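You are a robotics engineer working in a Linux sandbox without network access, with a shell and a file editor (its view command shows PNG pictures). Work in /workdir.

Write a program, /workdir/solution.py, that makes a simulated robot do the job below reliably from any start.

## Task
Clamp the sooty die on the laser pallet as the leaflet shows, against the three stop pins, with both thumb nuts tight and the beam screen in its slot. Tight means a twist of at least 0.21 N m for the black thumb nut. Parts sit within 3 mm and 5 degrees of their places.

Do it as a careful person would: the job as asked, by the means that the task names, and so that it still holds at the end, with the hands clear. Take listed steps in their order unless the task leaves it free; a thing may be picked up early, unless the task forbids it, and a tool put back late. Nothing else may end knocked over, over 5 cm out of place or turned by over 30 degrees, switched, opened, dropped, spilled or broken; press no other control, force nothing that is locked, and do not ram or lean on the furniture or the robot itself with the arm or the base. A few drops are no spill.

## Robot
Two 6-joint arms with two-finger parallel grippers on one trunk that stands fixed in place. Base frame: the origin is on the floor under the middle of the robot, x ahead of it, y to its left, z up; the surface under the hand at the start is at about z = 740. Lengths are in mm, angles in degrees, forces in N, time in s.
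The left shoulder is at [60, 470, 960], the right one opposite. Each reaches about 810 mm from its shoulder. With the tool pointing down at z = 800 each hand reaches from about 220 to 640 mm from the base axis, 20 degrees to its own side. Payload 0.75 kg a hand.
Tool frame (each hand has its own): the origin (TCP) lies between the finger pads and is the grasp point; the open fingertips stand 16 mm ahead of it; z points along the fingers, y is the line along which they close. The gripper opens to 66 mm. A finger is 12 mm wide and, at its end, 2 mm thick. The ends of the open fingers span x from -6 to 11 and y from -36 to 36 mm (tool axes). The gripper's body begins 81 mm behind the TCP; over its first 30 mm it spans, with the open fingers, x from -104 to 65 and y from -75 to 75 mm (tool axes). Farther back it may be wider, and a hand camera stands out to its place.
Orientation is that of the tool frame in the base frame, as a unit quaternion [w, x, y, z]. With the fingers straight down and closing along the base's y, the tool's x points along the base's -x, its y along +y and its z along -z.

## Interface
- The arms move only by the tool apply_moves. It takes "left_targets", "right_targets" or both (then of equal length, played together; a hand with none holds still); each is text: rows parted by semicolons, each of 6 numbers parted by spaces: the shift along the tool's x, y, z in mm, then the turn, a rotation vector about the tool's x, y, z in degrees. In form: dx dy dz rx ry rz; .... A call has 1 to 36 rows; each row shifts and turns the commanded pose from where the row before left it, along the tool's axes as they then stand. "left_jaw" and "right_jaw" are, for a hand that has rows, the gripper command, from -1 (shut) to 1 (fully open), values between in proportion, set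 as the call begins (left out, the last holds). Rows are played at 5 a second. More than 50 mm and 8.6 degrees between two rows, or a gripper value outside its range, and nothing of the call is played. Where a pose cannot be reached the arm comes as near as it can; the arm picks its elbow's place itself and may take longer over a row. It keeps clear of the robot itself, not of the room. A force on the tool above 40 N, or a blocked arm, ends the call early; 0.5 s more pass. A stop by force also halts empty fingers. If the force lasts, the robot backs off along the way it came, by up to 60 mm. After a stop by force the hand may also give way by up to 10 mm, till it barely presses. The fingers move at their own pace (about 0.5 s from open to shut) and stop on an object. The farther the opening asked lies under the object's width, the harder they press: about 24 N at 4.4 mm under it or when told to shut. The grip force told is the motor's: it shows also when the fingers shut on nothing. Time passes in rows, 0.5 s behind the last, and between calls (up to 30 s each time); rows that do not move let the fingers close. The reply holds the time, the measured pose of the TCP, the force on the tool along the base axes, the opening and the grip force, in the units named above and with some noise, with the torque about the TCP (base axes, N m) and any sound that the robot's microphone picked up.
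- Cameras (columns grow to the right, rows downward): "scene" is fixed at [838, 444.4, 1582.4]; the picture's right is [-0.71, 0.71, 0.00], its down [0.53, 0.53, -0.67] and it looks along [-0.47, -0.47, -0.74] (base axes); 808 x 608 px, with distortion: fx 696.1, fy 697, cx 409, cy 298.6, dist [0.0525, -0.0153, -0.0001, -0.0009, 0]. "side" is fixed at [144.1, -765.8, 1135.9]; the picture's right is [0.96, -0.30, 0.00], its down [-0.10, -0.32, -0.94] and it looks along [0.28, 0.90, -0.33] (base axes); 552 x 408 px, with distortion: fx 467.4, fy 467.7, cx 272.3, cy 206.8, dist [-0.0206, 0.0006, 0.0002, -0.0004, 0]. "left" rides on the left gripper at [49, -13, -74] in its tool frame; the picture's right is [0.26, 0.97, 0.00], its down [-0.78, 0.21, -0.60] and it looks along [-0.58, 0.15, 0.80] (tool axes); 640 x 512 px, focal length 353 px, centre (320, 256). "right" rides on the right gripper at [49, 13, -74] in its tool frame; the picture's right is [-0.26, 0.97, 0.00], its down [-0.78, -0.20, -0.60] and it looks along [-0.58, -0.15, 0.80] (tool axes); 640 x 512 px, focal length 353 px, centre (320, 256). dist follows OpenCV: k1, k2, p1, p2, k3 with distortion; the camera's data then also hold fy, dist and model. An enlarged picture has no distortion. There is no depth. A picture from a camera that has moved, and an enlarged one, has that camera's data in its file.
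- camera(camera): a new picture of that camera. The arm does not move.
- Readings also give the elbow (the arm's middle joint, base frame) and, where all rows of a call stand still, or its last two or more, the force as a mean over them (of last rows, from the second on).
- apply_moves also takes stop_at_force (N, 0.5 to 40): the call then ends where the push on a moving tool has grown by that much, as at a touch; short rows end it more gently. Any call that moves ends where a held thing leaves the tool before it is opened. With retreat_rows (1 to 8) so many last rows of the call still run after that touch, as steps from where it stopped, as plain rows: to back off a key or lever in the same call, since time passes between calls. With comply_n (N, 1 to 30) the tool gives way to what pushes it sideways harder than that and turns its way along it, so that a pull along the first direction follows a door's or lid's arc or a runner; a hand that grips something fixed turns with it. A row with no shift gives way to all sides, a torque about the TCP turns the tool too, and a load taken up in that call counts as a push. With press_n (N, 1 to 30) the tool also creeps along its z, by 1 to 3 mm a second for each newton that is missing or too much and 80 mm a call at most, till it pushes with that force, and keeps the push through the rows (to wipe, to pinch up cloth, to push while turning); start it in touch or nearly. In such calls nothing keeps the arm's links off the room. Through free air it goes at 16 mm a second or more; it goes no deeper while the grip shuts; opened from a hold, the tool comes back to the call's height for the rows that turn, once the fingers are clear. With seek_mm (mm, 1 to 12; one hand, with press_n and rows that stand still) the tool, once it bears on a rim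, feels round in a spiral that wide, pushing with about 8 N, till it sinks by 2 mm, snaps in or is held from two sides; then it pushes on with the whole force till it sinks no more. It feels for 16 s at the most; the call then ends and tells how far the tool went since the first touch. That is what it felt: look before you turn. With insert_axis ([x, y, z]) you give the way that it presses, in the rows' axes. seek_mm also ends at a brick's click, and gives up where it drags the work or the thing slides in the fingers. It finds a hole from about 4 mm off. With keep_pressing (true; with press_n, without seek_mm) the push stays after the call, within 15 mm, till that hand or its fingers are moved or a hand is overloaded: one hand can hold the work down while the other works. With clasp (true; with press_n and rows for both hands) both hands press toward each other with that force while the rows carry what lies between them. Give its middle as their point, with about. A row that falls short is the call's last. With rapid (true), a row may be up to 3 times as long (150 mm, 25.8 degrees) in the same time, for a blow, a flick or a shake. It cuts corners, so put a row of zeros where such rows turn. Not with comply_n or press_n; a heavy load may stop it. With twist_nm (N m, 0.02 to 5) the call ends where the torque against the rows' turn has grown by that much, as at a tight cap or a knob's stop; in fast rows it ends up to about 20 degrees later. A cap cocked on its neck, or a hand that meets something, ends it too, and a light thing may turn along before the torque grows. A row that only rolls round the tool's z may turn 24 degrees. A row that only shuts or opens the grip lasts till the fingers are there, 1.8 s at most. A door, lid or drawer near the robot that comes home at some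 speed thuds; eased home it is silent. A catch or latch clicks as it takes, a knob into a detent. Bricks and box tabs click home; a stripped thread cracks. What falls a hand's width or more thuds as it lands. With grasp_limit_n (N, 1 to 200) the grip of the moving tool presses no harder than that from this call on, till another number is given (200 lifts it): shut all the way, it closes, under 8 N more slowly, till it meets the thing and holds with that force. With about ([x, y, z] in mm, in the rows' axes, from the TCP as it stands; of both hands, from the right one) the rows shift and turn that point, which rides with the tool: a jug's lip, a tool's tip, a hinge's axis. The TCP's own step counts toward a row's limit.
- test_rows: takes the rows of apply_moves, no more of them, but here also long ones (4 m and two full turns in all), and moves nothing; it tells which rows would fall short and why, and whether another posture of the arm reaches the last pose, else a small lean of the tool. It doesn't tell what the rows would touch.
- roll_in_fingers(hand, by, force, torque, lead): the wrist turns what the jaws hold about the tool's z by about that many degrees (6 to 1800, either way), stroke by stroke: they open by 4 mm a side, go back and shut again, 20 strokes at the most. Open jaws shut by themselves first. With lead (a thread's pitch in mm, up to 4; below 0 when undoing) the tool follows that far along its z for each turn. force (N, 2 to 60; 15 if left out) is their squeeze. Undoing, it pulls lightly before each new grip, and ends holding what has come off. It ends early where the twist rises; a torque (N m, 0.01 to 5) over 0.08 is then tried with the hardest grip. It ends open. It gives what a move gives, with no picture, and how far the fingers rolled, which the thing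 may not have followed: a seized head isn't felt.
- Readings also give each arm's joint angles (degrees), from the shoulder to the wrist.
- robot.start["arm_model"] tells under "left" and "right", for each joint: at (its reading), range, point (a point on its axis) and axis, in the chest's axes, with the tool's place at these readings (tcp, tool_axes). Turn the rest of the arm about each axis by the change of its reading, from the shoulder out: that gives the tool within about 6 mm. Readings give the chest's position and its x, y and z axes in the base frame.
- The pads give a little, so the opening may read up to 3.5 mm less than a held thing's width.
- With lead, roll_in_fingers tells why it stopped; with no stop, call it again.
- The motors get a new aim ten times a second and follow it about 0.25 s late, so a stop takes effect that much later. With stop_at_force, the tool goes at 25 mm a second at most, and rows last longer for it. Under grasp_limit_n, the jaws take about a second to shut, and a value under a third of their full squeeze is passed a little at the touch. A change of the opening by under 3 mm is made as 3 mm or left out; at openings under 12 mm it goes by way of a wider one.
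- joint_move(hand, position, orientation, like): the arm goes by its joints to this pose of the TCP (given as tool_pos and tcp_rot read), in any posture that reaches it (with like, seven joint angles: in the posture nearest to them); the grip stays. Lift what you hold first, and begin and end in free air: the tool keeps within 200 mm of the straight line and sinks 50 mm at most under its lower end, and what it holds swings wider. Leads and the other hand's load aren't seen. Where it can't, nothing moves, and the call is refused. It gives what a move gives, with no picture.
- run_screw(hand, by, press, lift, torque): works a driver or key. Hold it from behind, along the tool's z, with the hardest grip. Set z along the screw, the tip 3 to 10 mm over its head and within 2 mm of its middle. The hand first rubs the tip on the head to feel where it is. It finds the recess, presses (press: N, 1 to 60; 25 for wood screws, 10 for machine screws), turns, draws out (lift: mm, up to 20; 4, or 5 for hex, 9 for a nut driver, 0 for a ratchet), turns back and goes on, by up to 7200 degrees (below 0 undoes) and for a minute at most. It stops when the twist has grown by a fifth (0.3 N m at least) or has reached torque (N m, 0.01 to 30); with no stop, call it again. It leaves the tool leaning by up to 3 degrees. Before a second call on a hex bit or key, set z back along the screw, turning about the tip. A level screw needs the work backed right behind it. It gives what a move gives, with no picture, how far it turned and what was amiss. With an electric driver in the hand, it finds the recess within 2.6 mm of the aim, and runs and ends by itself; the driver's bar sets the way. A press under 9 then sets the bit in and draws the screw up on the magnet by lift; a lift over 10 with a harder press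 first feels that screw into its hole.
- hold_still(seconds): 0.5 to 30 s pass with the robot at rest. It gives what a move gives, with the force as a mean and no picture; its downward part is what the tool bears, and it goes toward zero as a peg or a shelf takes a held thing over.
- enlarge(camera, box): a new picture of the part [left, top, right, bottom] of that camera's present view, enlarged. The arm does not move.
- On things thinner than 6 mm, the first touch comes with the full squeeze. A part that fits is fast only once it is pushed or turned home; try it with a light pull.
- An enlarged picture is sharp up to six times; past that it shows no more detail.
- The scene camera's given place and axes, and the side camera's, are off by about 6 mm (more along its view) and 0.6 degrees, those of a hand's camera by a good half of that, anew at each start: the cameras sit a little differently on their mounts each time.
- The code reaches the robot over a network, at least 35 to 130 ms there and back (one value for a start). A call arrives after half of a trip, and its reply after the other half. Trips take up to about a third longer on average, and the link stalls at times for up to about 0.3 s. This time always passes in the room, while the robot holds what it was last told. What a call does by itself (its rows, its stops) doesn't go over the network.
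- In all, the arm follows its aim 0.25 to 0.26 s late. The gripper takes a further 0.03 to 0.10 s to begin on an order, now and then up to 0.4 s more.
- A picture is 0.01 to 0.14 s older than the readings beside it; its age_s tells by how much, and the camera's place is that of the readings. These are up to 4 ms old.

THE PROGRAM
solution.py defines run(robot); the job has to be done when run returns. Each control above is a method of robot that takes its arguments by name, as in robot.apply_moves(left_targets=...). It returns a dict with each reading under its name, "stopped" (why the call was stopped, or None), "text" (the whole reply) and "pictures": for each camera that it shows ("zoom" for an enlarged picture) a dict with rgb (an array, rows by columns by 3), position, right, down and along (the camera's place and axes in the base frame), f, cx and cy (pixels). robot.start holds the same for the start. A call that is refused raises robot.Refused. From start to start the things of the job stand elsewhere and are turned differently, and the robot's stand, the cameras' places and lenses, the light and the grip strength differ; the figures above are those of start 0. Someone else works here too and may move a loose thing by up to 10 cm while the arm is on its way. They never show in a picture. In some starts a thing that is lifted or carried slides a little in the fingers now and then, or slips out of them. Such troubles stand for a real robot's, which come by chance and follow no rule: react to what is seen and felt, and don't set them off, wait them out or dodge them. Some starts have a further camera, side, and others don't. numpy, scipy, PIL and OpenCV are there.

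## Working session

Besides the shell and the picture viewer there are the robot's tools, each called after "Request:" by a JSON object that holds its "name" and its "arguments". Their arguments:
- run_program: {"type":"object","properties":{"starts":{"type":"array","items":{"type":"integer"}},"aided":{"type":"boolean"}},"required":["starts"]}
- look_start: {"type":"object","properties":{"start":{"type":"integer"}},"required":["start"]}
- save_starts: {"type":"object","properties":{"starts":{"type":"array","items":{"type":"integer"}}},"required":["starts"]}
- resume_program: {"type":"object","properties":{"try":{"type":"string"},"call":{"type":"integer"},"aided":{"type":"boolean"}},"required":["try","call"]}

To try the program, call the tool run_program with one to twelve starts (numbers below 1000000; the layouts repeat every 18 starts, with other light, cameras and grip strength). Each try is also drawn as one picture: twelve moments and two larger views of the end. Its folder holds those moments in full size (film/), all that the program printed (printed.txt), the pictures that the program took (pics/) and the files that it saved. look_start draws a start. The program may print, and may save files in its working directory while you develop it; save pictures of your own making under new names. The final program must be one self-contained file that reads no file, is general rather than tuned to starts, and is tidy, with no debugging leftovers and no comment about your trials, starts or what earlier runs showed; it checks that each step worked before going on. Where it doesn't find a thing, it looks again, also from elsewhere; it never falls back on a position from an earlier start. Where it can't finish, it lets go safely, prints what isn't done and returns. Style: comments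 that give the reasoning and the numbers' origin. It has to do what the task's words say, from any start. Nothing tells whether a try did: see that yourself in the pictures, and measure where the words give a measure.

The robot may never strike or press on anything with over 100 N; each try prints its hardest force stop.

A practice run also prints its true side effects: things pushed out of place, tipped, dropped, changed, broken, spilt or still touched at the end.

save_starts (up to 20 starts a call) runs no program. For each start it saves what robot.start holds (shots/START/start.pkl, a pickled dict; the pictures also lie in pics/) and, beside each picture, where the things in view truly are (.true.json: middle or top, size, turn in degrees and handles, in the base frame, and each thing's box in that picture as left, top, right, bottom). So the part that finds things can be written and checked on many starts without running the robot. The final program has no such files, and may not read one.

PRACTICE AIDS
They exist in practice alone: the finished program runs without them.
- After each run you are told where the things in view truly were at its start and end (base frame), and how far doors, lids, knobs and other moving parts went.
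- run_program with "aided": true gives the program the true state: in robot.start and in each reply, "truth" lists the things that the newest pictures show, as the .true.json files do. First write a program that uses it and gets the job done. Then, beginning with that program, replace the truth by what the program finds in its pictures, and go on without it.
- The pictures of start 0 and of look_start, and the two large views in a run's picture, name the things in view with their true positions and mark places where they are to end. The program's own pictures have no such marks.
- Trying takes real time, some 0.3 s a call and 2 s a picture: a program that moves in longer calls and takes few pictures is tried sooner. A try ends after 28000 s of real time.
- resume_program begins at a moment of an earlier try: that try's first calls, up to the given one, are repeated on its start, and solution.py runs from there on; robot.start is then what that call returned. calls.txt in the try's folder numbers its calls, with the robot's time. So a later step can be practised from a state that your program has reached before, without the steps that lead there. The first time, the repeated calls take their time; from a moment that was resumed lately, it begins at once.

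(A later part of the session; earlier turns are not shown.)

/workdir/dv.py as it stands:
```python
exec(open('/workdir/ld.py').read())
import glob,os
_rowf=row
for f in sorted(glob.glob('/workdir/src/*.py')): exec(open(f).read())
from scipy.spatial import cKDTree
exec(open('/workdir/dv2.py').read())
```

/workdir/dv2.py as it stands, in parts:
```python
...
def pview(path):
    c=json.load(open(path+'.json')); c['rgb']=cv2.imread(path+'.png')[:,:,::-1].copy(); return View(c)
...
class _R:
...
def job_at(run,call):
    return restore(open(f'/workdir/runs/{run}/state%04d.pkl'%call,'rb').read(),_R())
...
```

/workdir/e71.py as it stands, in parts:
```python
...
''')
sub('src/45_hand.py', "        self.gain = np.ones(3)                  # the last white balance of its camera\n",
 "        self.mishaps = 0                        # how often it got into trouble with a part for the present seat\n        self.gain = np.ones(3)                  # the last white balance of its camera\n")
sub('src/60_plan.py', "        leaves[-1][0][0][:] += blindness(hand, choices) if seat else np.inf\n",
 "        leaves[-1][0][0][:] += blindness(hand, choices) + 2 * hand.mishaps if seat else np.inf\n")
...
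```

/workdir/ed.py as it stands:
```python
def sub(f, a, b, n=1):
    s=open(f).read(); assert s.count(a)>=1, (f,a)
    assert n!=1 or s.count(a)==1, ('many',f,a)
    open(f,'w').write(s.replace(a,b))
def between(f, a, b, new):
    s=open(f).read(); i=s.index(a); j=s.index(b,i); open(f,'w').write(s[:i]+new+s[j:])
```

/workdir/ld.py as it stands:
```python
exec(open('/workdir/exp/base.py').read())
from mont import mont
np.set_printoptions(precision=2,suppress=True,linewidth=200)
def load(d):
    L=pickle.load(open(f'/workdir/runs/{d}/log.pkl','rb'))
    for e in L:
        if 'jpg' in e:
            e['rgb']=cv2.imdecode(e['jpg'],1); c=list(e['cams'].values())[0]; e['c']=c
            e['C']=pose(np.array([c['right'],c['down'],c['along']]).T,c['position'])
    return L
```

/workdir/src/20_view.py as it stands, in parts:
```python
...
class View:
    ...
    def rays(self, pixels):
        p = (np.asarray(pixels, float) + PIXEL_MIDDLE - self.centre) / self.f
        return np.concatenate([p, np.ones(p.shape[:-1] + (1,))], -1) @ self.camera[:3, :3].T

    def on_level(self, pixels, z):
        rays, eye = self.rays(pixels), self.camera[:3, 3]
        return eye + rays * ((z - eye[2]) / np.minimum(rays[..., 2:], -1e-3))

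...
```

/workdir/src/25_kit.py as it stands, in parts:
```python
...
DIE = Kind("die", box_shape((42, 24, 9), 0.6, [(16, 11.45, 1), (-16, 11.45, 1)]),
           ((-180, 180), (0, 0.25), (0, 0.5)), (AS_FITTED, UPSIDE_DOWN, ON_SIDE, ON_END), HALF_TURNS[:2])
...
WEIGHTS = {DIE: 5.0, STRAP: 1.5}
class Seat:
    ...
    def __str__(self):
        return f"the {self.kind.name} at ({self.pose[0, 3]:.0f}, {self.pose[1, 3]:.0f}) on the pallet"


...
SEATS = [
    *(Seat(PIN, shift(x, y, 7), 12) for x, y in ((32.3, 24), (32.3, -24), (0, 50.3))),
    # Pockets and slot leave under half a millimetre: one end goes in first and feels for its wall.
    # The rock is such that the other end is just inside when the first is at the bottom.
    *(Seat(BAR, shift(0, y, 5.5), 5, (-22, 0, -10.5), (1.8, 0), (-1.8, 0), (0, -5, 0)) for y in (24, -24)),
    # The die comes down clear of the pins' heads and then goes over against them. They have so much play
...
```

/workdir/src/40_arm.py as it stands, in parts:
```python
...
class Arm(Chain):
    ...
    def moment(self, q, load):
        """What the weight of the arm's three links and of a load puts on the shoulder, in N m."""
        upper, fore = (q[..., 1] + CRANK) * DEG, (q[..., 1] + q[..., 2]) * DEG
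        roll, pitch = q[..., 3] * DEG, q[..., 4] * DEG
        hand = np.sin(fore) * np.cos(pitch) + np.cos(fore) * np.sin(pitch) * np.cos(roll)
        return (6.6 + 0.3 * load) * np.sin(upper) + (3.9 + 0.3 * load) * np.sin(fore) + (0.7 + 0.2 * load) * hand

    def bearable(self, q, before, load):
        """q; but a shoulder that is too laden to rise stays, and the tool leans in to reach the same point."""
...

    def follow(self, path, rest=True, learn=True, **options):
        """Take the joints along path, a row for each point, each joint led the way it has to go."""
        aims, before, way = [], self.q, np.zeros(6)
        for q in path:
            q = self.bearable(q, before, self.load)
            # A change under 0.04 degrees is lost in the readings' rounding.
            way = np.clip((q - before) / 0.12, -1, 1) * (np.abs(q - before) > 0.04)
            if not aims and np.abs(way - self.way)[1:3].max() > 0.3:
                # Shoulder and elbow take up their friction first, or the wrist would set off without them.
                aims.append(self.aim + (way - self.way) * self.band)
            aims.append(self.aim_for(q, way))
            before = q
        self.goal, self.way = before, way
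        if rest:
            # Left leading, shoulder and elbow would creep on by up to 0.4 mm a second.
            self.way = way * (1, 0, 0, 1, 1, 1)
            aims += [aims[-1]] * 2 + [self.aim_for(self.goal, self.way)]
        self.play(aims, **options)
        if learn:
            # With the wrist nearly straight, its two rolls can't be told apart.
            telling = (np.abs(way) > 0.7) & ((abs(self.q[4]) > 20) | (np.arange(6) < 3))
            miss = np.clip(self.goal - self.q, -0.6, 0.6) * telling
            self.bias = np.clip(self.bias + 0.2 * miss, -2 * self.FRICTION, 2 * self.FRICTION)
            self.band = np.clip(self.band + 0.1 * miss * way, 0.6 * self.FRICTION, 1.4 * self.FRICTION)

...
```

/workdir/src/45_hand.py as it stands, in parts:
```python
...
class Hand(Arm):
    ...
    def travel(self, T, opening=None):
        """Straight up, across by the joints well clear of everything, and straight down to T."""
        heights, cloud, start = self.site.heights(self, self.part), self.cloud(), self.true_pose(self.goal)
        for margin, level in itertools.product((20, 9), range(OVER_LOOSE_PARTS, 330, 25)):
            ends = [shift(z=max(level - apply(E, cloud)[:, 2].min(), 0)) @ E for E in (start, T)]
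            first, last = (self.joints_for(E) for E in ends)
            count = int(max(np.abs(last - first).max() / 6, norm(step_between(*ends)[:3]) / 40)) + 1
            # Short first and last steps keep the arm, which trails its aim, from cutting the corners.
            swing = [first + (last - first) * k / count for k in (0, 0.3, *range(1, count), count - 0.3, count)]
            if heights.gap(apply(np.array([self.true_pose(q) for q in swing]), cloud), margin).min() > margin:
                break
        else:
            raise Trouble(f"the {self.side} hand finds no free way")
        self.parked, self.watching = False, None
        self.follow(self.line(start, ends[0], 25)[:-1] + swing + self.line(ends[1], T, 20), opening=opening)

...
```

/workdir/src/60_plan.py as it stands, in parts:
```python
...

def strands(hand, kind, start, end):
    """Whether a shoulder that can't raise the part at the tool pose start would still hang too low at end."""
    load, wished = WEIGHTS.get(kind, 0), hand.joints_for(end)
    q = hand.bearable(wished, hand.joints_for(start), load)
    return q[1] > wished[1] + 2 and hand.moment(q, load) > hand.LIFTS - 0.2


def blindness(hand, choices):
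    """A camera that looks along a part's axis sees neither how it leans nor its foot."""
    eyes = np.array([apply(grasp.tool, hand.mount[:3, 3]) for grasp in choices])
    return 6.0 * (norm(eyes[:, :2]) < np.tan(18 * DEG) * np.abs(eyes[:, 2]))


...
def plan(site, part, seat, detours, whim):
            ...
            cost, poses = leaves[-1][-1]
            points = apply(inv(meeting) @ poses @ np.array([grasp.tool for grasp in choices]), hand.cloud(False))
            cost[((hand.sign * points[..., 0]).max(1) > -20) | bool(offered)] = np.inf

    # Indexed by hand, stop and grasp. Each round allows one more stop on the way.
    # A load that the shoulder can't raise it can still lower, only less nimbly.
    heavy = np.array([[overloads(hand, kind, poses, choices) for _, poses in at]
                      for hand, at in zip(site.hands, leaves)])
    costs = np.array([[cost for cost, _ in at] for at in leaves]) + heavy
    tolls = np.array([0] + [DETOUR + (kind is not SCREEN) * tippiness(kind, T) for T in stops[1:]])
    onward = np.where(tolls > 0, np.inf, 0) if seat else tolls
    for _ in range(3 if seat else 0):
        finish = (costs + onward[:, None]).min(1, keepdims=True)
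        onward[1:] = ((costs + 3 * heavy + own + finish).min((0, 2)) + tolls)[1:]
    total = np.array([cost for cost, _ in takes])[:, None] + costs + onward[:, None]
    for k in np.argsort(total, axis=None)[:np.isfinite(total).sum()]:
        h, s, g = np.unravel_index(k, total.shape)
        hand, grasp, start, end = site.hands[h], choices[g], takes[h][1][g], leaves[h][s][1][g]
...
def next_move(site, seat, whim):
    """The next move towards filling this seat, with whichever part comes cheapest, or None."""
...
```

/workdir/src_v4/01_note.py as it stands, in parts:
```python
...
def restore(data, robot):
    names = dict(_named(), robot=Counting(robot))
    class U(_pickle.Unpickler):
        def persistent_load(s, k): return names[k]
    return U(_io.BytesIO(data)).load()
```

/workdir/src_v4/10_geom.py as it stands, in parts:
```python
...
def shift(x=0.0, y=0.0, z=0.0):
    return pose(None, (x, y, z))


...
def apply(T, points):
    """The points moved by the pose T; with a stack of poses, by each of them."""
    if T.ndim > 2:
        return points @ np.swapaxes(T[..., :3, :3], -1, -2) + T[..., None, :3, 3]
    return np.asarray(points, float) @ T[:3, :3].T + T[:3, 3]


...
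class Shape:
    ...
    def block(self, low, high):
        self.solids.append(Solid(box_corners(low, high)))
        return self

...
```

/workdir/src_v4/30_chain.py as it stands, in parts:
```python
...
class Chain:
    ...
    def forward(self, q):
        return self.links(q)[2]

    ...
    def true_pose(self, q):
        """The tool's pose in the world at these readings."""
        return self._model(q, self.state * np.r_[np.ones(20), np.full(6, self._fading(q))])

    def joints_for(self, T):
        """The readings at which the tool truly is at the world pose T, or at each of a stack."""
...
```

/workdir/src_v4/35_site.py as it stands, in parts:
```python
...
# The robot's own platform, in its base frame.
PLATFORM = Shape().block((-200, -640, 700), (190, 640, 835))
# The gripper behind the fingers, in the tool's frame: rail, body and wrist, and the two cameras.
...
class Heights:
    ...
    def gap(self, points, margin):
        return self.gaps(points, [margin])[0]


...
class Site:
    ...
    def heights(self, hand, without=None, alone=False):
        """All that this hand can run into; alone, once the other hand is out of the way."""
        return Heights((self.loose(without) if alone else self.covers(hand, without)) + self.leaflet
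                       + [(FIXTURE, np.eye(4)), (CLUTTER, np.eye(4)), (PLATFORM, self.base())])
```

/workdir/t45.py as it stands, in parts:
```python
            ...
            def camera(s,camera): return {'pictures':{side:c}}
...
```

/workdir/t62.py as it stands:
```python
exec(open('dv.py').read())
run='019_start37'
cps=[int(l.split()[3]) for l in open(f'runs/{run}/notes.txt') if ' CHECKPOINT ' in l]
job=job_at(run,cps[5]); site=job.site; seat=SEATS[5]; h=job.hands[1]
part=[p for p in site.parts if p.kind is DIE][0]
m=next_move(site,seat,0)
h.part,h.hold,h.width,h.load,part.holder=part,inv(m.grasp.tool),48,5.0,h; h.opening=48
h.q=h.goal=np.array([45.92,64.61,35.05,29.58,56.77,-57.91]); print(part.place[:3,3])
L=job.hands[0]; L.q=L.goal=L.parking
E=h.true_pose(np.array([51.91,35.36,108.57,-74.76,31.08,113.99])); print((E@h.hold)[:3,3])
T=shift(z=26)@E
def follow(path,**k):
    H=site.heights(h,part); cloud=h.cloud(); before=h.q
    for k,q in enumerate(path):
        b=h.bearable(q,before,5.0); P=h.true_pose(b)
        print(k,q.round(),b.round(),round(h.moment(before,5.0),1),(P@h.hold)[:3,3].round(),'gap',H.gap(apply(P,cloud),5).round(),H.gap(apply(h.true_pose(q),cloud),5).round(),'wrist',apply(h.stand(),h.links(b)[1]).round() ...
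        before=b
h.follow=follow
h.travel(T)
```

View /workdir/pics/m.png

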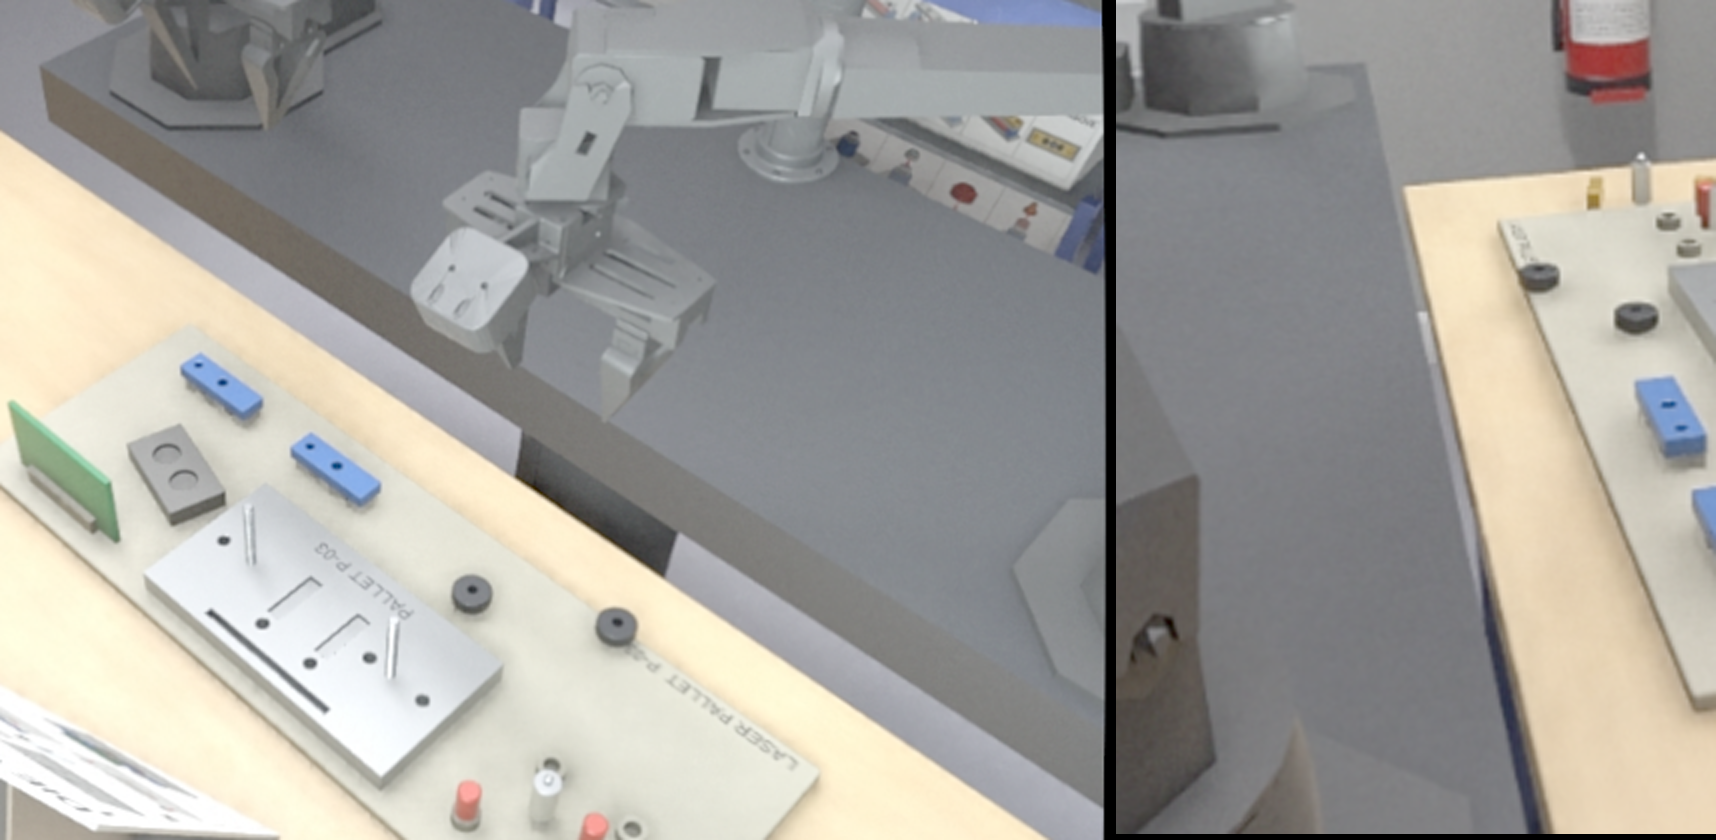

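```bash
cd /workdir; cat > t65.py <<'EOF'
exec(open('dv.py').read())
a=pview('shots/0/pics/000_scene'); b=pview('shots/0/pics/000_side')
pa=np.array([(42,68),(560,392),(1104,725)])/2+(250,60); pb=(np.array([(1366,63),(1520,833)])-(1116,0))/3+(60,130)
rb=b.rays(pb); n=np.cross(rb[0],rb[1]); eb=b.camera[:3,3]; ea=a.camera[:3,3]
for r in a.rays(pa):
    t=n@(eb-ea)/(n@r); print(ea+t*r)
for z in (800,815,826,835): print(z,a.on_level(pa,z).round(),b.on_level(pb,z).round())
EOF
python t65.py; python t54.py 019_start37 | cut -c1-260
```

```text
[ 175.48 -603.94  831.44]
[178.02  42.15 839.61]
[179.17 461.66 849.92]
800 [[ 148. -648.  800.]
 [ 143.   21.  800.]
 [ 134.  463.  800.]] [[ 186.  778.  800.]
 [ 180. -397.  800.]]
815 [[ 161. -627.  815.]
 [ 156.   29.  815.]
 [ 148.  462.  815.]] [[ 184.  709.  815.]
 [ 178. -413.  815.]]
826 [[ 171. -612.  826.]
 [ 166.   35.  826.]
 [ 158.  462.  826.]] [[ 183.  658.  826.]
 [ 177. -425.  826.]]
835 [[ 179. -599.  835.]
 [ 174.   40.  835.]
 [ 166.  462.  835.]] [[ 181.  617.  835.]
 [ 176. -435.  835.]]
die [ -27.44 -180.14  -11.18] 148.63050061578775 0.9999999999999998 base [-475.44  -80.88 -771.87] 0.0669230166348882
[('thumb nut', array([-137.,   28.,  -12.])), ('thumb nut', array([-75., 154., -12.])), ('heel post', array([-51., 277.,   7.])), ('heel post', array([ 23., 372.,  -5.])), ('strap clamp', array([-114.,  -95.,   -6.])), ('die', array([ -27., -180.,  -11.])), ('
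left take [inf inf inf inf inf 3.4 inf inf inf inf inf 2.7] [1.9 1.6 1.3 1.  0.8 1.9 1.9 1.6 1.3 1.  0.8 1.8]
left seat [0.1 0.  0.1 0.4 3.5 6.8 0.4 0.4 0.4 0.8 1.3 4.7] [0.3 0.7 0.4 0.1 0.  0.  0.3 0.7 0.4 0.1 0.  0. ]
    [(0.0, array([ 40.,  49.,  62.,   8.,  63., 124.])), (0.0, array([ 46.,  67.,  27.,  -8.,  94., -47.]))]
    [(0.0, array([ 43.,  55.,  50.,  -0.,  76., 130.])), (0.0, array([ 44.,  56.,  48.,  -1.,  77., -49.]))]
    [(0.0, array([ 46.,  64.,  32.,  -7.,  92., 133.])), (0.0, array([ 41.,  50.,  61.,   8.,  64., -55.]))]
    [(0.0, array([ 48.,  75.,  12., -14., 109., 133.])), (0.0, array([ 38.,  46.,  70.,  19.,  54., -65.]))]
    [(2.0, array([ 50.,  77.,  12., -21., 115., 133.])), (2.5, array([ 35.,  44.,  78.,  34.,  47., -80.]))]
    [(2.8, array([ 52.,  78.,  12., -28., 121., 132.])), (5.0, array([ 32.,  43.,  83.,  52.,  44., -97.]))]
right take [0.6 0.1 0.6 1.2 1.9 2.7 0.4 0.3 0.4 0.8 1.3 2.2] [0. 0. 0. 0. 0. 0. 0. 0. 0. 0. 0. 0.]
right seat [inf inf inf inf inf 9.7 inf inf inf inf inf 9. ] [1.3 1.6 1.8 2.  2.2 2.  1.3 1.5 1.8 2.  2.2 2. ]
    [(0.0, array([ 56.,  75.,  12.,  -8., 102., -36.])), (0.0, array([ 51.,  75.,  12.,   4.,  86., 140.]))]
    [(0.0, array([ 54.,  75.,  12.,  -2.,  94., -37.])), (0.0, array([ 53.,  75.,  12.,  -2.,  94., 142.]))]
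    [(0.0, array([ 52.,  75.,  12.,   4.,  86., -39.])), (0.0, array([ 55.,  75.,  12.,  -8., 102., 143.]))]
    [(0.0, array([ 50.,  76.,  12.,  11.,  78., -42.])), (0.0, array([ 57.,  76.,  12., -14., 110., 144.]))]
    [(2.0, array([ 48.,  77.,  12.,  19.,  70., -47.])), (2.5, array([ 58.,  77.,  12., -20., 117., 143.]))]
    [(2.8, array([ 46.,  66.,  37.,  33.,  52., -61.])), (5.0, array([ 59.,  79.,  12., -26., 124., 141.]))]
[-124.  100.  -11.] 60 1.0 [(0.0, 0.0, 7), (3.8, 2.0, 18)]
[-201.    0.  -23.] 90 1.0 [(10.0, 0.0, 7), (10.5, 0.4, 9)]
[-201.   80.  -23.] 90 1.0 [(10.0, 0.0, 7), (11.4, 1.6, 10)]
[-201.  -80.  -23.] 90 1.0 [(10.0, 0.0, 7), (10.0, 0.0, 7)]
[-124.  100.  -11.] 90 1.0 [(0.0, 0.0, 7), (8.2, 2.0, 19)]
[ -40. -190.  -11.] 120 1.0 [(3.9, 1.7, 11), (0.0, 0.0, 7)]
[ -40. -180.  -11.] 150 1.0 [(2.0, 1.7, 11), (0.0, 0.0, 7)]
[-124.  100.  -11.] 60 -1.0 [(5.3, 0.0, 12), (8.4, 1.9, 12)]
[-124.  100.  -11.] 90 -1.0 [(3.7, 0.0, 12), (8.2, 2.0, 12)]Traceback (most recent call last):
  File "/workdir/t54.py", line 24, in <module>
    m=next_move(site,seat,0); print(m and (m.hand.side,m.part.kind.name,m.cost,str(m.seat)))
  File "<string>", line 218, in next_move
  File "<string>", line 170, in plan
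AttributeError: 'Worker' object has no attribute 'mishaps'
```

```bash
cd /workdir; grep -l "die at (-201" runs/01[6-9]*/notes.txt; grep -H "MOVE.* die " runs/01[89]*/notes.txt | sed 's/notes.txt://; s/runs.//; s/ on the pallet//' | cut -c1-230; grep -n "def job_at" -A14 dv2.py
```

```text
runs/016_start12/notes.txt
runs/016_start15/notes.txt
runs/018_start24/notes.txt
runs/018_start33/notes.txt
runs/019_start46/notes.txt
runs/019_start48/notes.txt
018_start19/  619   79 MOVE right die 14.18 the die at (1, 1) [ -27.12 -179.95  -11.18] [ 58.69  52.73  71.91 -47.75  64.9  113.1 ] [ 45.85  66.02  36.98  32.61  52.57 -60.92]
018_start21/  653   83 MOVE right die 36.29 the die at (-124, -160) [ -30.01 -228.43  -11.18] [  26.41   36.42  116.33   90.26   41.26 -142.35] [ 46.8   25.28 122.17  85.95  24.48  58.83]
018_start21/  676   87 MOVE right die 7.04 the die at (-124, -10) [ -30.2  -228.85  -11.18] [ 47.98  41.55  84.41  -8.61  59.79 -37.06] [  68.94   54.55   58.41   -7.75   57.65 -137.02]
018_start21/  749   94 MOVE left die 0.91 the die at (1, 1) [-123.61   -9.12  -11.18] [ 57.36  37.77  90.67   4.17  53.08 -95.22] [ 44.79  45.55  67.4    3.87  68.72 132.71]
018_start22/  682   83 MOVE right die 8.58 the die at (-124, 0) [ -30.09 -228.29  -11.18] [ 33.13  38.6   92.14  25.98  41.38 -73.27] [ 58.56  57.3   54.41  13.24  52.31 -36.14]
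018_start22/  738   88 MOVE left die 0.86 the die at (1, 1) [-123.06    1.66  -11.18] [ 51.9   41.04  84.79   1.33  55.57 141.21] [ 42.09  54.93  49.7    1.23  76.82 131.54]
018_start24/  707   89 MOVE right die 11.65 the die at (-201, -80) [   0.88 -293.63  -11.18] [ 26.21  37.57  94.3   21.54  42.07 -74.66] [ 62.64  40.08  92.61  13.44  33.29 -41.22]
018_start24/  769   96 MOVE left die 3.02 the die at (1, 1) [-201.56  -79.37  -23.18] [ 64.97  43.68  83.19   2.45  45.76 -32.06] [ 41.83  50.45  59.12   4.53  65.52 -54.41]
018_start26/  616   75 MOVE right die 10.00 the die at (-40, -180) [ -29.73 -228.83  -11.18] [ 47.34  44.35  77.89   1.21  60.29 -43.54] [ 51.8   49.27  68.07   1.1   65.   -99.08]
018_start26/  680   81 MOVE left die 4.42 the die at (1, 1) [ -39.68 -179.37  -11.18] [ 62.93  50.19  71.32 -26.61  36.15  51.84] [ 32.61  32.44  98.85  42.97  39.87 -89.13]
018_start27/  623   78 MOVE right die 2.26 the die at (1, 1) [ -31.99 -304.39  -11.18] [ 37.69  33.46 102.61 -17.31  57.89 139.1 ] [ 48.81  54.17  53.27  17.13  58.83 -46.41]
018_start29/  804  115 MOVE right die 6.49 the die at (1, 1) [ -38.99 -304.54  -11.18] [  13.33   32.32  109.36   46.94   44.27 -114.56] [ 43.11  60.2   44.42  25.74  58.73 -56.84]
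018_start29/  881  122 MOVE left die 4.65 the die at (1, 1) [ 2.25 -0.26 25.03] [ 39.92  48.03  68.77  29.52  45.37 -70.94] [ 39.97  47.65  69.54  29.66  44.96 -71.04]
018_start31/  705   97 MOVE right die 12.06 the die at (-40, -240) [ -30.38 -228.21  -11.18] [ 45.09  38.67  89.83  -2.74  51.94 -43.85] [44.22 36.55 94.06 -2.51 50.12 45.09]
018_start31/  770  107 MOVE right die 6.57 the die at (1, 1) [ -39.12 -240.    -11.18] [ 55.16  31.06 112.34 -57.21  30.41 103.02] [ 51.57  60.14  44.54  20.41  53.98 -47.71]
018_start32/  634   85 MOVE right die 10.25 the die at (-40, -180) [ -30.19 -228.17  -11.18] [ 46.69  43.24  80.22   4.44  56.54 -35.75] [ 51.17  47.89  70.97   4.25  60.9  -91.27]
018_start32/  696   91 MOVE left die 4.55 the die at (1, 1) [ -40.44 -178.26  -11.18] [ 64.2   50.7   71.18 -30.69  35.87  53.33] [ 33.98  32.55  98.94  39.49  38.79 -88.05]
018_start33/  672   91 MOVE right die 8.40 the die at (-201, -80) [ -47.87 -215.81  -11.18] [ 34.3   47.31  72.55  11.23  58.36 111.09] [ 57.81  45.79  78.13   7.38  49.42 147.79]
018_start33/  735   97 MOVE left die 2.48 the die at (1, 1) [-198.74  -79.77  -23.18] [ 56.11  44.25  83.94  16.73  39.52 -47.74] [ 34.72  56.81  48.15  16.17  67.36 -61.53]
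018_start33/  784  107 MOVE left die 3.27 the die at (1, 1) [-194.5   -16.2   -23.18] [ 51.18  37.1   98.63  22.21  33.54 -57.67] [ 34.77  56.55  48.64  16.16  67.09 -61.54]
018_start35/  852  109 MOVE right die 1.22 the die at (1, 1) [  -9.95 -183.38  -11.18] [ 39.94  34.29 100.85 -25.02  54.16 119.56] [ 41.38  40.54  79.66  21.13  50.58 -59.65]
019_start36/  720   79 MOVE right die 2.29 the die at (1, 1) [ -24.57 -184.46  -11.18] [ 37.9   31.29 107.16  26.08  27.3  -56.7 ] [ 49.73  54.19  53.09  15.27  57.94 -46.28]
019_start36/  782   84 MOVE left die 0.89 the die at (1, 1) [ 2.14  1.69 24.93] [ 45.01  43.96  73.69  19.56  48.21 -57.09] [ 45.23  43.87  73.85  19.48  48.04 -56.71]
019_start36/  845   90 MOVE left die 0.96 the die at (1, 1) [ 2.51  0.36 25.01] [ 45.07  44.3   73.02  19.47  48.57 -56.88] [ 45.23  43.98  73.65  19.45  48.17 -56.58]
019_start37/  760   82 MOVE right die 13.25 the die at (1, 1) [ -27.44 -180.14  -11.18] [ 58.78  52.5   72.57 -48.08  64.57 113.53] [ 45.76  65.66  37.8   33.03  52.13 -61.4 ]
019_start37/  951  100 MOVE right die 18.13 the die at (-40, -240) [-0.28 -3.16 45.44] [ 45.92  64.61  35.05  29.58  56.77 -57.91] [ 51.91  35.36 108.57 -74.76  31.08 113.99]
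019_start37/  975  103 MOVE right die 7.48 the die at (-15, -280) [-187.82 -504.96  227.01] [  9.96 -22.45 121.96   0.15  80.69  10.05] [ 49.11  50.22  76.29 -40.37  72.52 126.33]
019_start37/ 1011  109 MOVE right die 15.66 the die at (1, 1) [ -12.66 -278.8   -11.18] [ 49.76  51.57  74.41 -41.71  74.62 126.98] [ 45.82  66.07  36.88  32.88  52.7  -61.13]
019_start38/ 1023  127 MOVE right die 3.54 the die at (1, 1) [ -34.24 -249.65  -11.18] [ 30.55  26.07 118.13 -15.71  16.09  24.49] [ 43.63  54.21  53.47  14.08  58.99 -51.82]
019_start38/ 1092  134 MOVE right die 6.10 the die at (1, 1) [ 2.34 -0.24 25.15] [ 43.55  54.67  52.96  14.03  59.03 -51.68] [ 43.72  54.54  53.25  14.06  58.89 -51.77]
019_start38/ 1156  140 MOVE right die 6.25 the die at (1, 1) [ 2.63  1.46 25.28] [ 43.64  55.08  52.11  13.96  59.47 -51.53] [ 43.71  54.58  53.15  14.07  58.97 -51.8 ]
019_start38/ 1221  147 MOVE right die 6.25 the die at (1, 1) [ 2.66  0.89 25.26] [ 43.58  55.13  52.03  14.03  59.6  -51.9 ] [ 43.71  54.66  53.02  14.05  59.03 -51.78]
019_start39/  835   97 MOVE right die 6.76 the die at (-124, -10) [ -30.2  -227.98  -11.18] [ 48.06  41.88  83.75  -8.46  60.29 -37.08] [  69.12   54.61   58.36   -8.08   57.73 -136.84]
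019_start39/  890  102 MOVE left die 0.09 the die at (1, 1) [-124.39   -9.09  -11.18] [ 57.63  37.83  91.08   3.56  52.54 -93.92] [ 44.62  45.39  68.14   4.16  67.72 132.43]
019_start40/  807   91 MOVE right die 8.49 the die at (-124, 0) [ -29.99 -228.21  -11.18] [ 45.07  53.86  61.22 -13.76  80.31 140.9 ] [ 58.55  56.94  55.08  13.31  52.15 -36.4 ]
019_start40/  858   95 MOVE left die 0.80 the die at (1, 1) [-125.13   -1.01  -11.18] [ 52.51  40.97  84.86   0.91  55.38 141.9 ] [ 42.25  54.51  50.5    0.92  76.2  131.46]
019_start41/  753   80 MOVE right die 11.41 the die at (-40, -190) [ -30.51 -228.15  -11.18] [ 42.31  37.02  92.36   5.73  50.03 -44.1 ] [ 46.47  39.76  86.85   5.67  52.6  -69.94]
019_start41/  805   85 MOVE right die 5.87 the die at (1, 1) [ -40.1  -188.9   -11.18] [ 56.7   49.24  73.04 -20.84  73.87 131.12] [ 48.95  57.13  49.57  29.32  51.06 -48.55]
019_start43/  743   77 MOVE right die 8.35 the die at (-124, 0) [ -29.43 -228.14  -11.18] [ 30.01  36.33  94.75  14.2   45.71 108.68] [  60.98   51.61   64.     -4.68   56.89 -148.56]
019_start43/  799   82 MOVE left die 2.03 the die at (1, 1) [-123.18   -0.21  -11.18] [51.63 49.46 68.55 11.58 64.7  79.01] [ 43.47  56.9   46.32   8.22  70.68 133.51]
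019_start44/  717   75 MOVE right die 10.00 the die at (-40, -180) [ -29.67 -229.06  -11.18] [ 47.2   44.54  77.64   1.67  60.25 -43.85] [ 51.71  49.66  67.4    1.54  65.5  -99.43]
019_start44/  765   79 MOVE left die 4.44 the die at (1, 1) [ -40.2  -180.19  -11.18] [ 62.92  50.21  71.31 -26.53  36.    51.61] [ 32.53  32.48  98.81  43.15  39.92 -89.26]
019_start44/  831   84 MOVE left die 0.00 the die at (1, 1) [ 1.93 -0.81 25.12] [ 42.85  40.43  77.62   1.2   62.35 -47.79] [ 42.24  38.86  80.65   1.22  60.79 131.56]
019_start45/  738   79 MOVE right die 2.28 the die at (1, 1) [ -32.08 -304.45  -11.18] [  19.85   25.49  118.76   37.09   34.89 -100.06] [ 49.    54.26  53.    16.81  58.75 -45.84]
019_start46/ 1048  135 MOVE right die 11.75 the die at (-201, 0) [ -56.15 -180.28  -11.18] [ 43.12  42.26  82.87   9.86  48.1  -52.31] [ 67.52  56.64  56.77   4.37  57.15 -23.35]
019_start46/ 1113  142 MOVE left die 2.98 the die at (1, 1) [-198.44    1.58  -23.18] [ 57.86  33.41 104.03   8.36  36.1  -39.6 ] [ 40.09  49.99  59.75   8.31  65.52 -54.26]
019_start48/  806   91 MOVE right die 10.52 the die at (-201, -60) [ -28.04 -279.07  -11.18] [  27.86   41.68   83.32   -1.91   56.02 -117.8 ] [ 59.68  48.05  73.31  -1.99  59.78 -30.22]
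019_start48/  856   96 MOVE left die 4.81 the die at (1, 1) [-200.98  -58.74  -23.18] [ 55.49  44.75  86.21  35.98  30.98 -63.81] [ 35.41  60.4   43.76  27.82  62.97 -65.77]
019_start48/  939  105 MOVE left die 11.07 the die at (1, 1) [ 0.39  2.57 25.08] [ 35.3   59.79  45.03  27.96  62.2  -65.68] [ 35.38  60.52  43.58  27.89  63.05 -65.77]
56:def job_at(run,call):
57-    return restore(open(f'/workdir/runs/{run}/state%04d.pkl'%call,'rb').read(),_R())
58-def pics_after(run,c,end=10**9):
59-    return [(n,f) for n,f in sorted((int(os.path.basename(f).split('_')[0]),f[:-4]) for f in glob.glob(f'/workdir/runs/{run}/pics/*.png')) if c<n<end]
60-def view_for(a,f,opening=66):
61-    v=pview(f); v.q=a.q=a.inverse(v.stated@inv(a.stated_mount)); v.camera=a.tool@a.mount; a.opening=opening
62-    v.fingers=[(shape,inv(a.mount)@shift(y=side*opening/2)) for side,shape in FINGERS_SEEN.items()]; return v
63-def pics_from(run,call):
64-    """(note, file) for the pictures taken after a checkpoint"""
65-    L=open(f'/workdir/runs/{run}/notes.txt').read().split('\n'); k=[i for i,l in enumerate(L) if ' CHECKPOINT %d '%call in l][0]
66-    z=[l for l in L[k:] if len(l.split())>2 and l.split()[2] in('measure','candidate','calibrate')]
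67-    return list(zip(z,[f for n,f in pics_after(run,0)][-len(z):]))
```

```bash
cd /workdir; cat > e72.py <<'EOF'
from ed import *
sub('src/35_site.py', "PLATFORM = Shape().block((-200, -640, 700), (190, 640, 835))", "PLATFORM = Shape().block((-200, -620, 700), (182, 620, 840))")
sub('dv2.py', "    return restore(open(f'/workdir/runs/{run}/state%04d.pkl'%call,'rb').read(),_R())\n", "    job=restore(open(f'/workdir/runs/{run}/state%04d.pkl'%call,'rb').read(),_R())\n    for h in job.hands: h.__dict__.setdefault('mishaps',0)\n    return job\n")
EOF
python e72.py; python t62.py; python t54.py 019_start37 | tail -12
```

```text
[-0.69 -2.57 45.19]
[ -37.8  -240.15  -11.53]
0 [ 46.  63.  34.  29.  59. -56.] [ 46.  65.  30.  28.  62. -54.] 13.9 [-1. -3. 69.] gap 11.0 10.0 wrist [   3. -127.  238.]
1 [ 46.  62.  31.  28.  63. -54.] [ 46.  65.  26.  27.  66. -52.] 13.9 [-1. -3. 93.] gap 35.0 35.0 wrist [   3. -126.  262.]
2 [ 46.  62.  26.  26.  67. -51.] [ 46.  65.  21.  26.  70. -49.] 13.9 [ -1.  -3. 119.] gap 60.0 59.0 wrist [   3. -127.  287.]
3 [ 46.  64.  17.  25.  73. -48.] [ 46.  65.  16.  25.  73. -48.] 13.9 [ -1.  -3. 143.] gap 84.0 84.0 wrist [   1. -129.  310.]
4 [ 46.  63.  19.  24.  72. -46.] [ 46.  65.  17.  24.  73. -46.] 13.9 [  0.  -5. 139.] gap 82.0 84.0 wrist [   0. -128.  309.]
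5 [ 46.  62.  21.  22.  71. -42.] [ 46.  65.  16.  22.  75. -41.] 13.9 [  2. -10. 139.] gap 94.0 94.0 wrist [  -2. -127.  312.]
6 [ 47.  60.  25.  19.  70. -36.] [ 47.  65.  15.  18.  76. -34.] 13.9 [  5. -18. 136.] gap 92.0 93.0 wrist [  -4. -126.  315.]
7 [ 47.  57.  29.  15.  69. -31.] [ 47.  65.  14.  15.  78. -28.] 13.8 [  7. -27. 136.] gap 60.0 57.0 wrist [  -7. -125.  320.]
8 [ 47.  55.  33.  12.  67. -25.] [ 47.  65.  15.  11.  80. -22.] 13.8 [  8. -37. 126.] gap 36.0 40.0 wrist [  -8. -122.  316.]
9 [ 47.  53.  37.   9.  66. -19.] [ 47.  65.  13.   8.  83. -16.] 13.8 [ 10. -47. 133.] gap 48.0 40.0 wrist [ -12. -122.  327.]
10 [ 48.  51.  41.   6.  65. -13.] [ 48.  65.  13.   5.  85. -11.] 13.7 [ 10. -58. 126.] gap 49.0 52.0 wrist [ -13. -119.  325.]
11 [48. 49. 45.  2. 64. -7.] [48. 65. 12.  2. 90. -6.] 13.6 [  6. -73. 129.] gap 57.0 50.0 wrist [ -17. -119.  333.]
12 [48. 47. 49. -1. 62. -2.] [48. 65. 12. -1. 91. -2.] 13.5 [ 10. -80. 128.] gap 56.0 55.0 wrist [ -19. -117.  333.]
13 [48. 44. 53. -4. 61.  4.] [48. 65. 12. -4. 97.  2.] 13.5 [  -1. -103.  124.] gap 55.0 55.0 wrist [ -21. -115.  333.]
14 [49. 42. 57. -8. 60. 10.] [ 49.  65.  12.  -7. 101.   5.] 13.3 [  -5. -118.  124.] gap 70.0 60.0 wrist [ -23. -113.  333.]
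15 [ 49.  40.  61. -11.  58.  16.] [ 49.  65.  12.  -9. 104.   8.] 13.2 [  -7. -131.  124.] gap 112.0 104.0 wrist [ -25. -111.  333.]
16 [ 49.  38.  65. -14.  57.  22.] [ 49.  65.  12. -12. 106.  10.] 13.1 [  -8. -142.  126.] gap 113.0 104.0 wrist [ -27. -109.  333.]
17 [ 50.  36.  69. -17.  56.  27.] [ 50.  65.  12. -15. 108.  13.] 13.0 [  -8. -151.  128.] gap 114.0 115.0 wrist [ -29. -107.  333.]
18 [ 50.  33.  73. -21.  54.  33.] [ 50.  65.  12. -18. 110.  15.] 13.0 [  -7. -160.  131.] gap 116.0 124.0 wrist [ -31. -106.  333.]
19 [ 50.  31.  76. -24.  53.  39.] [ 50.  65.  12. -20. 111.  17.] 12.9 [  -7. -168.  134.] gap 83.0 97.0 wrist [ -34. -104.  333.]
20 [ 50.  29.  80. -27.  52.  45.] [ 50.  65.  12. -23. 113.  18.] 12.9 [  -9. -178.  138.] gap 141.0 127.0 wrist [ -36. -102.  333.]
21 [ 51.  27.  84. -30.  51.  51.] [ 51.  65.  14. -26. 116.  18.] 12.8 [ -14. -191.  136.] gap 136.0 127.0 wrist [-37. -99. 324.]
22 [ 51.  25.  88. -34.  49.  57.] [ 51.  65.  15. -29. 118.  18.] 12.7 [ -19. -203.  137.] gap 134.0 128.0 wrist [-38. -96. 317.]
23 [ 51.  22.  92. -37.  48.  62.] [ 51.  65.  16. -32. 121.  18.] 12.6 [ -24. -215.  141.] gap 136.0 129.0 wrist [-40. -93. 313.]
24 [ 51.  20.  96. -40.  47.  68.] [ 51.  65.  37. -30. 112.  26.] 12.5 [ -42. -239.   50.] gap 39.0 130.0 wrist [-43. -93. 203.]
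25 [ 52.  18. 100. -44.  45.  74.] [ 52.  65.  48. -31. 106.  31.] 12.3 [ -59. -261.    7.] gap -6.0 130.0 wrist [ -56. -104.  148.]
26 [ 52.  17. 103. -46.  44.  78.] [ 52.  17. 103. -46.  44.  78.] 11.9 [ -36. -237.  143.] gap 131.0 131.0 wrist [-163. -236.  311.]
27 [ 52.  16. 104. -47.  44.  80.] [ 52.  16. 104. -47.  44.  80.] 9.1 [ -38. -240.  143.] gap 131.0 131.0 wrist [-166. -239.  310.]
28 [ 52.  18. 105. -49.  42.  83.] [ 52.  18. 105. -49.  42.  83.] 9.0 [ -38. -240.  124.] gap 112.0 112.0 wrist [-166. -239.  292.]
29 [ 52.  20. 106. -52.  40.  87.] [ 52.  20. 106. -52.  40.  87.] 9.1 [ -38. -240.  106.] gap 94.0 94.0 wrist [-166. -239.  274.]
30 [ 52.  22. 107. -55.  38.  90.] [ 52.  22. 107. -55.  38.  90.] 9.2 [ -38. -240.   88.] gap 75.0 75.0 wrist [-166. -239.  255.]
31 [ 52.  24. 108. -58.  36.  94.] [ 52.  24. 108. -58.  36.  94.] 9.3 [ -38. -240.   69.] gap 57.0 57.0 wrist [-166. -239.  237.]
32 [ 52.  26. 109. -62.  35.  99.] [ 52.  26. 109. -62.  35.  99.] 9.3 [ -38. -240.   51.] gap 39.0 39.0 wrist [-166. -240.  219.]
33 [ 52.  29. 109. -65.  33. 103.] [ 52.  29. 109. -65.  33. 103.] 9.4 [ -38. -240.   33.] gap 20.0 20.0 wrist [-167. -240.  200.]
34 [ 52.  31. 109. -69.  32. 107.] [ 52.  31. 109. -69.  32. 107.] 9.5 [ -38. -240.   14.] gap 2.0 2.0 wrist [-167. -240.  182.]
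    [(2.0, array([ 48.,  77.,  12.,  19.,  70., -47.])), (2.5, array([ 58.,  77.,  12., -20., 117., 143.]))]
    [(2.8, array([ 46.,  66.,  37.,  33.,  52., -61.])), (5.0, array([ 59.,  79.,  12., -26., 124., 141.]))]
[-124.  100.  -11.] 60 1.0 [(0.0, 0.0, 7), (3.8, 2.0, 18)]
[-201.    0.  -23.] 90 1.0 [(2.0, 0.0, 7), (2.5, 0.4, 9)]
[-201.   80.  -23.] 90 1.0 [(2.0, 0.0, 7), (3.4, 1.6, 10)]
[-201.  -80.  -23.] 90 1.0 [(2.0, 0.0, 7), (2.0, 0.0, 7)]
[-124.  100.  -11.] 90 1.0 [(0.0, 0.0, 7), (8.2, 2.0, 19)]
[ -40. -190.  -11.] 120 1.0 [(3.9, 1.7, 11), (0.0, 0.0, 7)]
[ -40. -180.  -11.] 150 1.0 [(2.0, 1.7, 11), (0.0, 0.0, 7)]
[-124.  100.  -11.] 60 -1.0 [(5.3, 0.0, 12), (8.4, 1.9, 12)]
[-124.  100.  -11.] 90 -1.0 [(3.7, 0.0, 12), (8.2, 2.0, 12)]
('right', 'die', np.float64(10.596368277741444), 'the die at (-201, -80) on the pallet')
```

```bash
cd /workdir; cat > e73.py <<'EOF'
from ed import *
sub('src/40_arm.py', '''    def follow(self, path, rest=True, learn=True, **options):
        """Take the joints along path, a row for each point, each joint led the way it has to go."""
        aims, before, way = [], self.q, np.zeros(6)
        for q in path:
            q = self.bearable(q, before, self.load)
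''', '''    def borne(self, path, before, load):
        """The path as the arm can follow it from the joints before."""
        return list(itertools.accumulate(path, lambda last, q: self.bearable(q, last, load), initial=before))[1:]

    def follow(self, path, rest=True, learn=True, **options):
        """Take the joints along path, a row for each point, each joint led the way it has to go."""
        aims, before, way = [], self.q, np.zeros(6)
        for q in self.borne(path, self.q, self.load):
''')
sub('src/45_hand.py', '''            if heights.gap(apply(np.array([self.true_pose(q) for q in swing]), cloud), margin).min() > margin:
''', '''            tools = np.array([self.true_pose(q) for q in self.borne(swing, np.maximum(first, self.q), self.load)])
            if heights.gap(apply(tools, cloud), margin).min() > margin:
''')
between('src/60_plan.py', 'def strands(', 'def blindness(', '''def strands(hand, kind, start, end):
    """Whether a shoulder that can't raise the part at the tool pose start would hang too low on the way to end."""
    wished = np.linspace(hand.joints_for(shift(z=60) @ start), hand.joints_for(shift(z=60) @ end), 16)
    borne = hand.borne(wished, hand.joints_for(start), WEIGHTS.get(kind, 0))
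    sag = max((hand.forward(a) - hand.forward(b))[2, 3] for a, b in zip(wished, borne))
    return sag > 15 or borne[-1][1] > max(wished[-1], hand.joints_for(end), key=lambda q: q[1])[1] + 2


''')
sub('src/60_plan.py', "    costs = np.array([[cost for cost, _ in at] for at in leaves]) + heavy\n", "    costs = np.array([[cost for cost, _ in at] for at in leaves]) + heavy + heavy ** 2\n")
EOF
cp -r src src_tmp; cat > t66.py <<'EOF'
exec(open('dv.py').read())
import sys,time
for run in sorted(glob.glob('runs/01[89]_start*')):
    run=run[5:]
    cps=[int(l.split()[3]) for l in open(f'runs/{run}/notes.txt') if ' CHECKPOINT ' in l]
    if len(cps)<6: continue
    try: job=job_at(run,cps[5])
    except Exception as e: print(run,e); continue
    site=job.site; seat=SEATS[5]; out=[]; t=time.time()
    for h in site.hands: h.q=h.goal=h.parking; h.__dict__.setdefault('dangling',False)
    for k in range(4):
        m=next_move(site,seat,0)
        if not m: out.append(None); break
        ld=5.0*(m.part.kind is DIE); ov=[float(np.round(m.hand.moment(m.hand.joints_for(E@m.grasp.tool),ld)-m.hand.LIFTS,1)) for E in (m.start,m.end)]
        out.append((m.hand.side,m.part.kind.name[:4],float(round(m.cost,1)),m.end[:2,3].round().tolist(),ov))
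        if m.seat is seat: break
        m.part.pose=m.end
    print(run,int(run.split('start')[1])%18,out,round(time.time()-t))
EOF
python t66.py > /tmp/a.txt; python e73.py; python t66.py > /tmp/b.txt; cat /tmp/b.txt; echo; diff <(sed 's/ [0-9]*$//' /tmp/a.txt) <(sed 's/ [0-9]*$//' /tmp/b.txt) | grep '^<'; rm -rf src_tmp
```

```text
018_start19 1 [('right', 'die', 10.7, [-201.0, -80.0], [0.0, -0.3]), ('left', 'die', 2.9, [0.0, 0.0], [-0.9, 0.3])] 3
018_start21 3 [('right', 'die', 36.2, [-124.0, -160.0], [-2.9, -3.4]), ('left', 'die', 9.4, [0.0, 0.0], [-0.5, -1.3])] 4
018_start22 4 [('right', 'die', 10.0, [-124.0, 0.0], [-1.3, 1.1]), ('left', 'die', 1.0, [0.0, 0.0], [-1.5, 0.3])] 2
018_start24 6 [('right', 'die', 8.4, [-201.0, -80.0], [-1.6, -1.2]), ('left', 'die', 3.4, [0.0, 0.0], [-1.1, 0.1])] 3
018_start26 8 [('right', 'die', 10.3, [-40.0, -180.0], [-0.7, -0.1]), ('left', 'die', 4.5, [0.0, 0.0], [0.5, -1.8])] 3
018_start27 9 [('right', 'die', 3.3, [0.0, 0.0], [-2.8, 1.0])] 0
018_start29 11 [('right', 'die', 8.7, [0.0, 0.0], [-2.9, 1.5])] 2
018_start30 12 [None] 2
018_start31 13 [('right', 'die', 13.7, [-100.0, 0.0], [-2.0, 1.2]), ('left', 'die', 2.6, [0.0, 0.0], [-1.4, -0.2])] 2
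018_start32 14 [('right', 'die', 10.6, [-40.0, -180.0], [-0.8, -0.2]), ('left', 'die', 4.7, [0.0, 0.0], [0.6, -1.8])] 3
018_start33 15 [('right', 'die', 9.5, [-201.0, -80.0], [-0.2, -0.4]), ('left', 'die', 3.6, [0.0, 0.0], [-0.6, 1.1])] 2
018_start35 17 [('right', 'die', 1.2, [0.0, 0.0], [-2.5, -0.6])] 0
019_start36 0 [('right', 'die', 3.4, [0.0, 0.0], [-2.4, 1.1])] 0
019_start37 1 [('right', 'die', 10.7, [-201.0, -80.0], [0.0, -0.3]), ('left', 'die', 3.0, [0.0, 0.0], [-0.9, 0.3])] 3
019_start38 2 [('right', 'die', 4.5, [0.0, 0.0], [-3.2, 1.0])] 0
019_start39 3 [('right', 'die', 7.3, [-124.0, -10.0], [-1.2, 0.7]), ('left', 'die', 0.1, [0.0, 0.0], [-1.6, -0.2])] 2
019_start40 4 [('right', 'die', 10.0, [-124.0, 0.0], [-0.1, 1.1]), ('left', 'die', 1.1, [0.0, 0.0], [-1.6, 0.3])] 2
019_start41 5 [('right', 'die', 13.6, [-40.0, -270.0], [-1.7, -2.5]), ('right', 'die', 8.0, [0.0, 0.0], [-3.2, 1.5])] 4
019_start43 7 [('right', 'die', 9.2, [-124.0, 0.0], [-1.7, 0.4]), ('left', 'die', 2.7, [0.0, 0.0], [-0.1, 0.8])] 2
019_start44 8 [('right', 'die', 10.3, [-40.0, -180.0], [-0.7, -0.1]), ('left', 'die', 4.4, [0.0, 0.0], [0.5, -1.8])] 3
019_start45 9 [('right', 'die', 3.4, [0.0, 0.0], [-3.7, 1.0])] 0
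019_start46 10 [('right', 'die', 10.9, [-201.0, -80.0], [-0.4, -0.3]), ('left', 'die', 3.2, [0.0, 0.0], [-0.8, 0.4])] 3
019_start48 12 [('right', 'die', 12.6, [-201.0, -60.0], [-1.0, -0.4]), ('left', 'die', 6.9, [0.0, 0.0], [-0.4, 1.4])] 4

< 018_start19 1 [('right', 'die', 10.6, [-201.0, -80.0], [0.0, -0.3]), ('left', 'die', 2.8, [0.0, 0.0], [-0.9, 0.3])]
< 018_start21 3 [('right', 'die', 35.2, [-40.0, -250.0], [-2.9, -1.4]), ('right', 'die', 8.4, [0.0, 0.0], [-2.5, 1.2])]
< 018_start22 4 [('right', 'die', 8.6, [-124.0, 0.0], [-1.3, 1.1]), ('left', 'die', 0.9, [0.0, 0.0], [-1.1, 0.7])]
< 018_start24 6 [('right', 'die', 8.2, [-201.0, -80.0], [-1.6, -1.2]), ('left', 'die', 3.1, [0.0, 0.0], [-0.2, 0.7])]
< 018_start26 8 [('right', 'die', 10.0, [-40.0, -180.0], [-0.7, -0.1]), ('left', 'die', 4.5, [0.0, 0.0], [0.5, -1.8])]
< 018_start27 9 [('right', 'die', 2.3, [0.0, 0.0], [-2.8, 1.0])]
< 018_start29 11 [('right', 'die', 6.4, [0.0, 0.0], [-2.9, 1.5])]
< 018_start31 13 [('right', 'die', 12.0, [-40.0, -180.0], [-1.5, -0.9]), ('right', 'die', 6.4, [0.0, 0.0], [-1.0, 1.6])]
< 018_start32 14 [('right', 'die', 10.2, [-40.0, -180.0], [-0.8, -0.2]), ('left', 'die', 4.7, [0.0, 0.0], [0.6, -1.8])]
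< 018_start33 15 [('right', 'die', 8.4, [-201.0, -80.0], [-0.2, -0.4]), ('left', 'die', 2.5, [0.0, 0.0], [-0.6, 1.1])]
< 019_start36 0 [('right', 'die', 2.3, [0.0, 0.0], [-2.4, 1.1])]
< 019_start37 1 [('right', 'die', 10.6, [-201.0, -80.0], [0.0, -0.3]), ('left', 'die', 2.9, [0.0, 0.0], [-0.9, 0.3])]
< 019_start38 2 [('right', 'die', 3.5, [0.0, 0.0], [-3.2, 1.0])]
< 019_start39 3 [('right', 'die', 6.8, [-124.0, -10.0], [-1.2, 0.7]), ('left', 'die', 0.1, [0.0, 0.0], [-1.6, -0.2])]
< 019_start40 4 [('right', 'die', 8.5, [-124.0, 0.0], [-0.1, 1.1]), ('left', 'die', 0.8, [0.0, 0.0], [-1.2, 0.7])]
< 019_start41 5 [('right', 'die', 11.4, [-40.0, -270.0], [-1.7, -2.5]), ('right', 'die', 5.8, [0.0, 0.0], [-3.2, 1.5])]
< 019_start43 7 [('right', 'die', 8.4, [-124.0, 0.0], [-1.7, 0.4]), ('left', 'die', 2.0, [0.0, 0.0], [-0.2, 1.1])]
< 019_start44 8 [('right', 'die', 10.0, [-40.0, -180.0], [-0.7, -0.1]), ('left', 'die', 4.4, [0.0, 0.0], [0.5, -1.8])]
< 019_start45 9 [('right', 'die', 2.3, [0.0, 0.0], [-3.7, 1.0])]
< 019_start46 10 [('right', 'die', 10.7, [-201.0, -80.0], [-0.4, -0.3]), ('left', 'die', 3.0, [0.0, 0.0], [-0.8, 0.4])]
< 019_start48 12 [('right', 'die', 10.5, [-201.0, -60.0], [-1.0, -0.4]), ('left', 'die', 4.8, [0.0, 0.0], [-0.4, 1.4])]
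```

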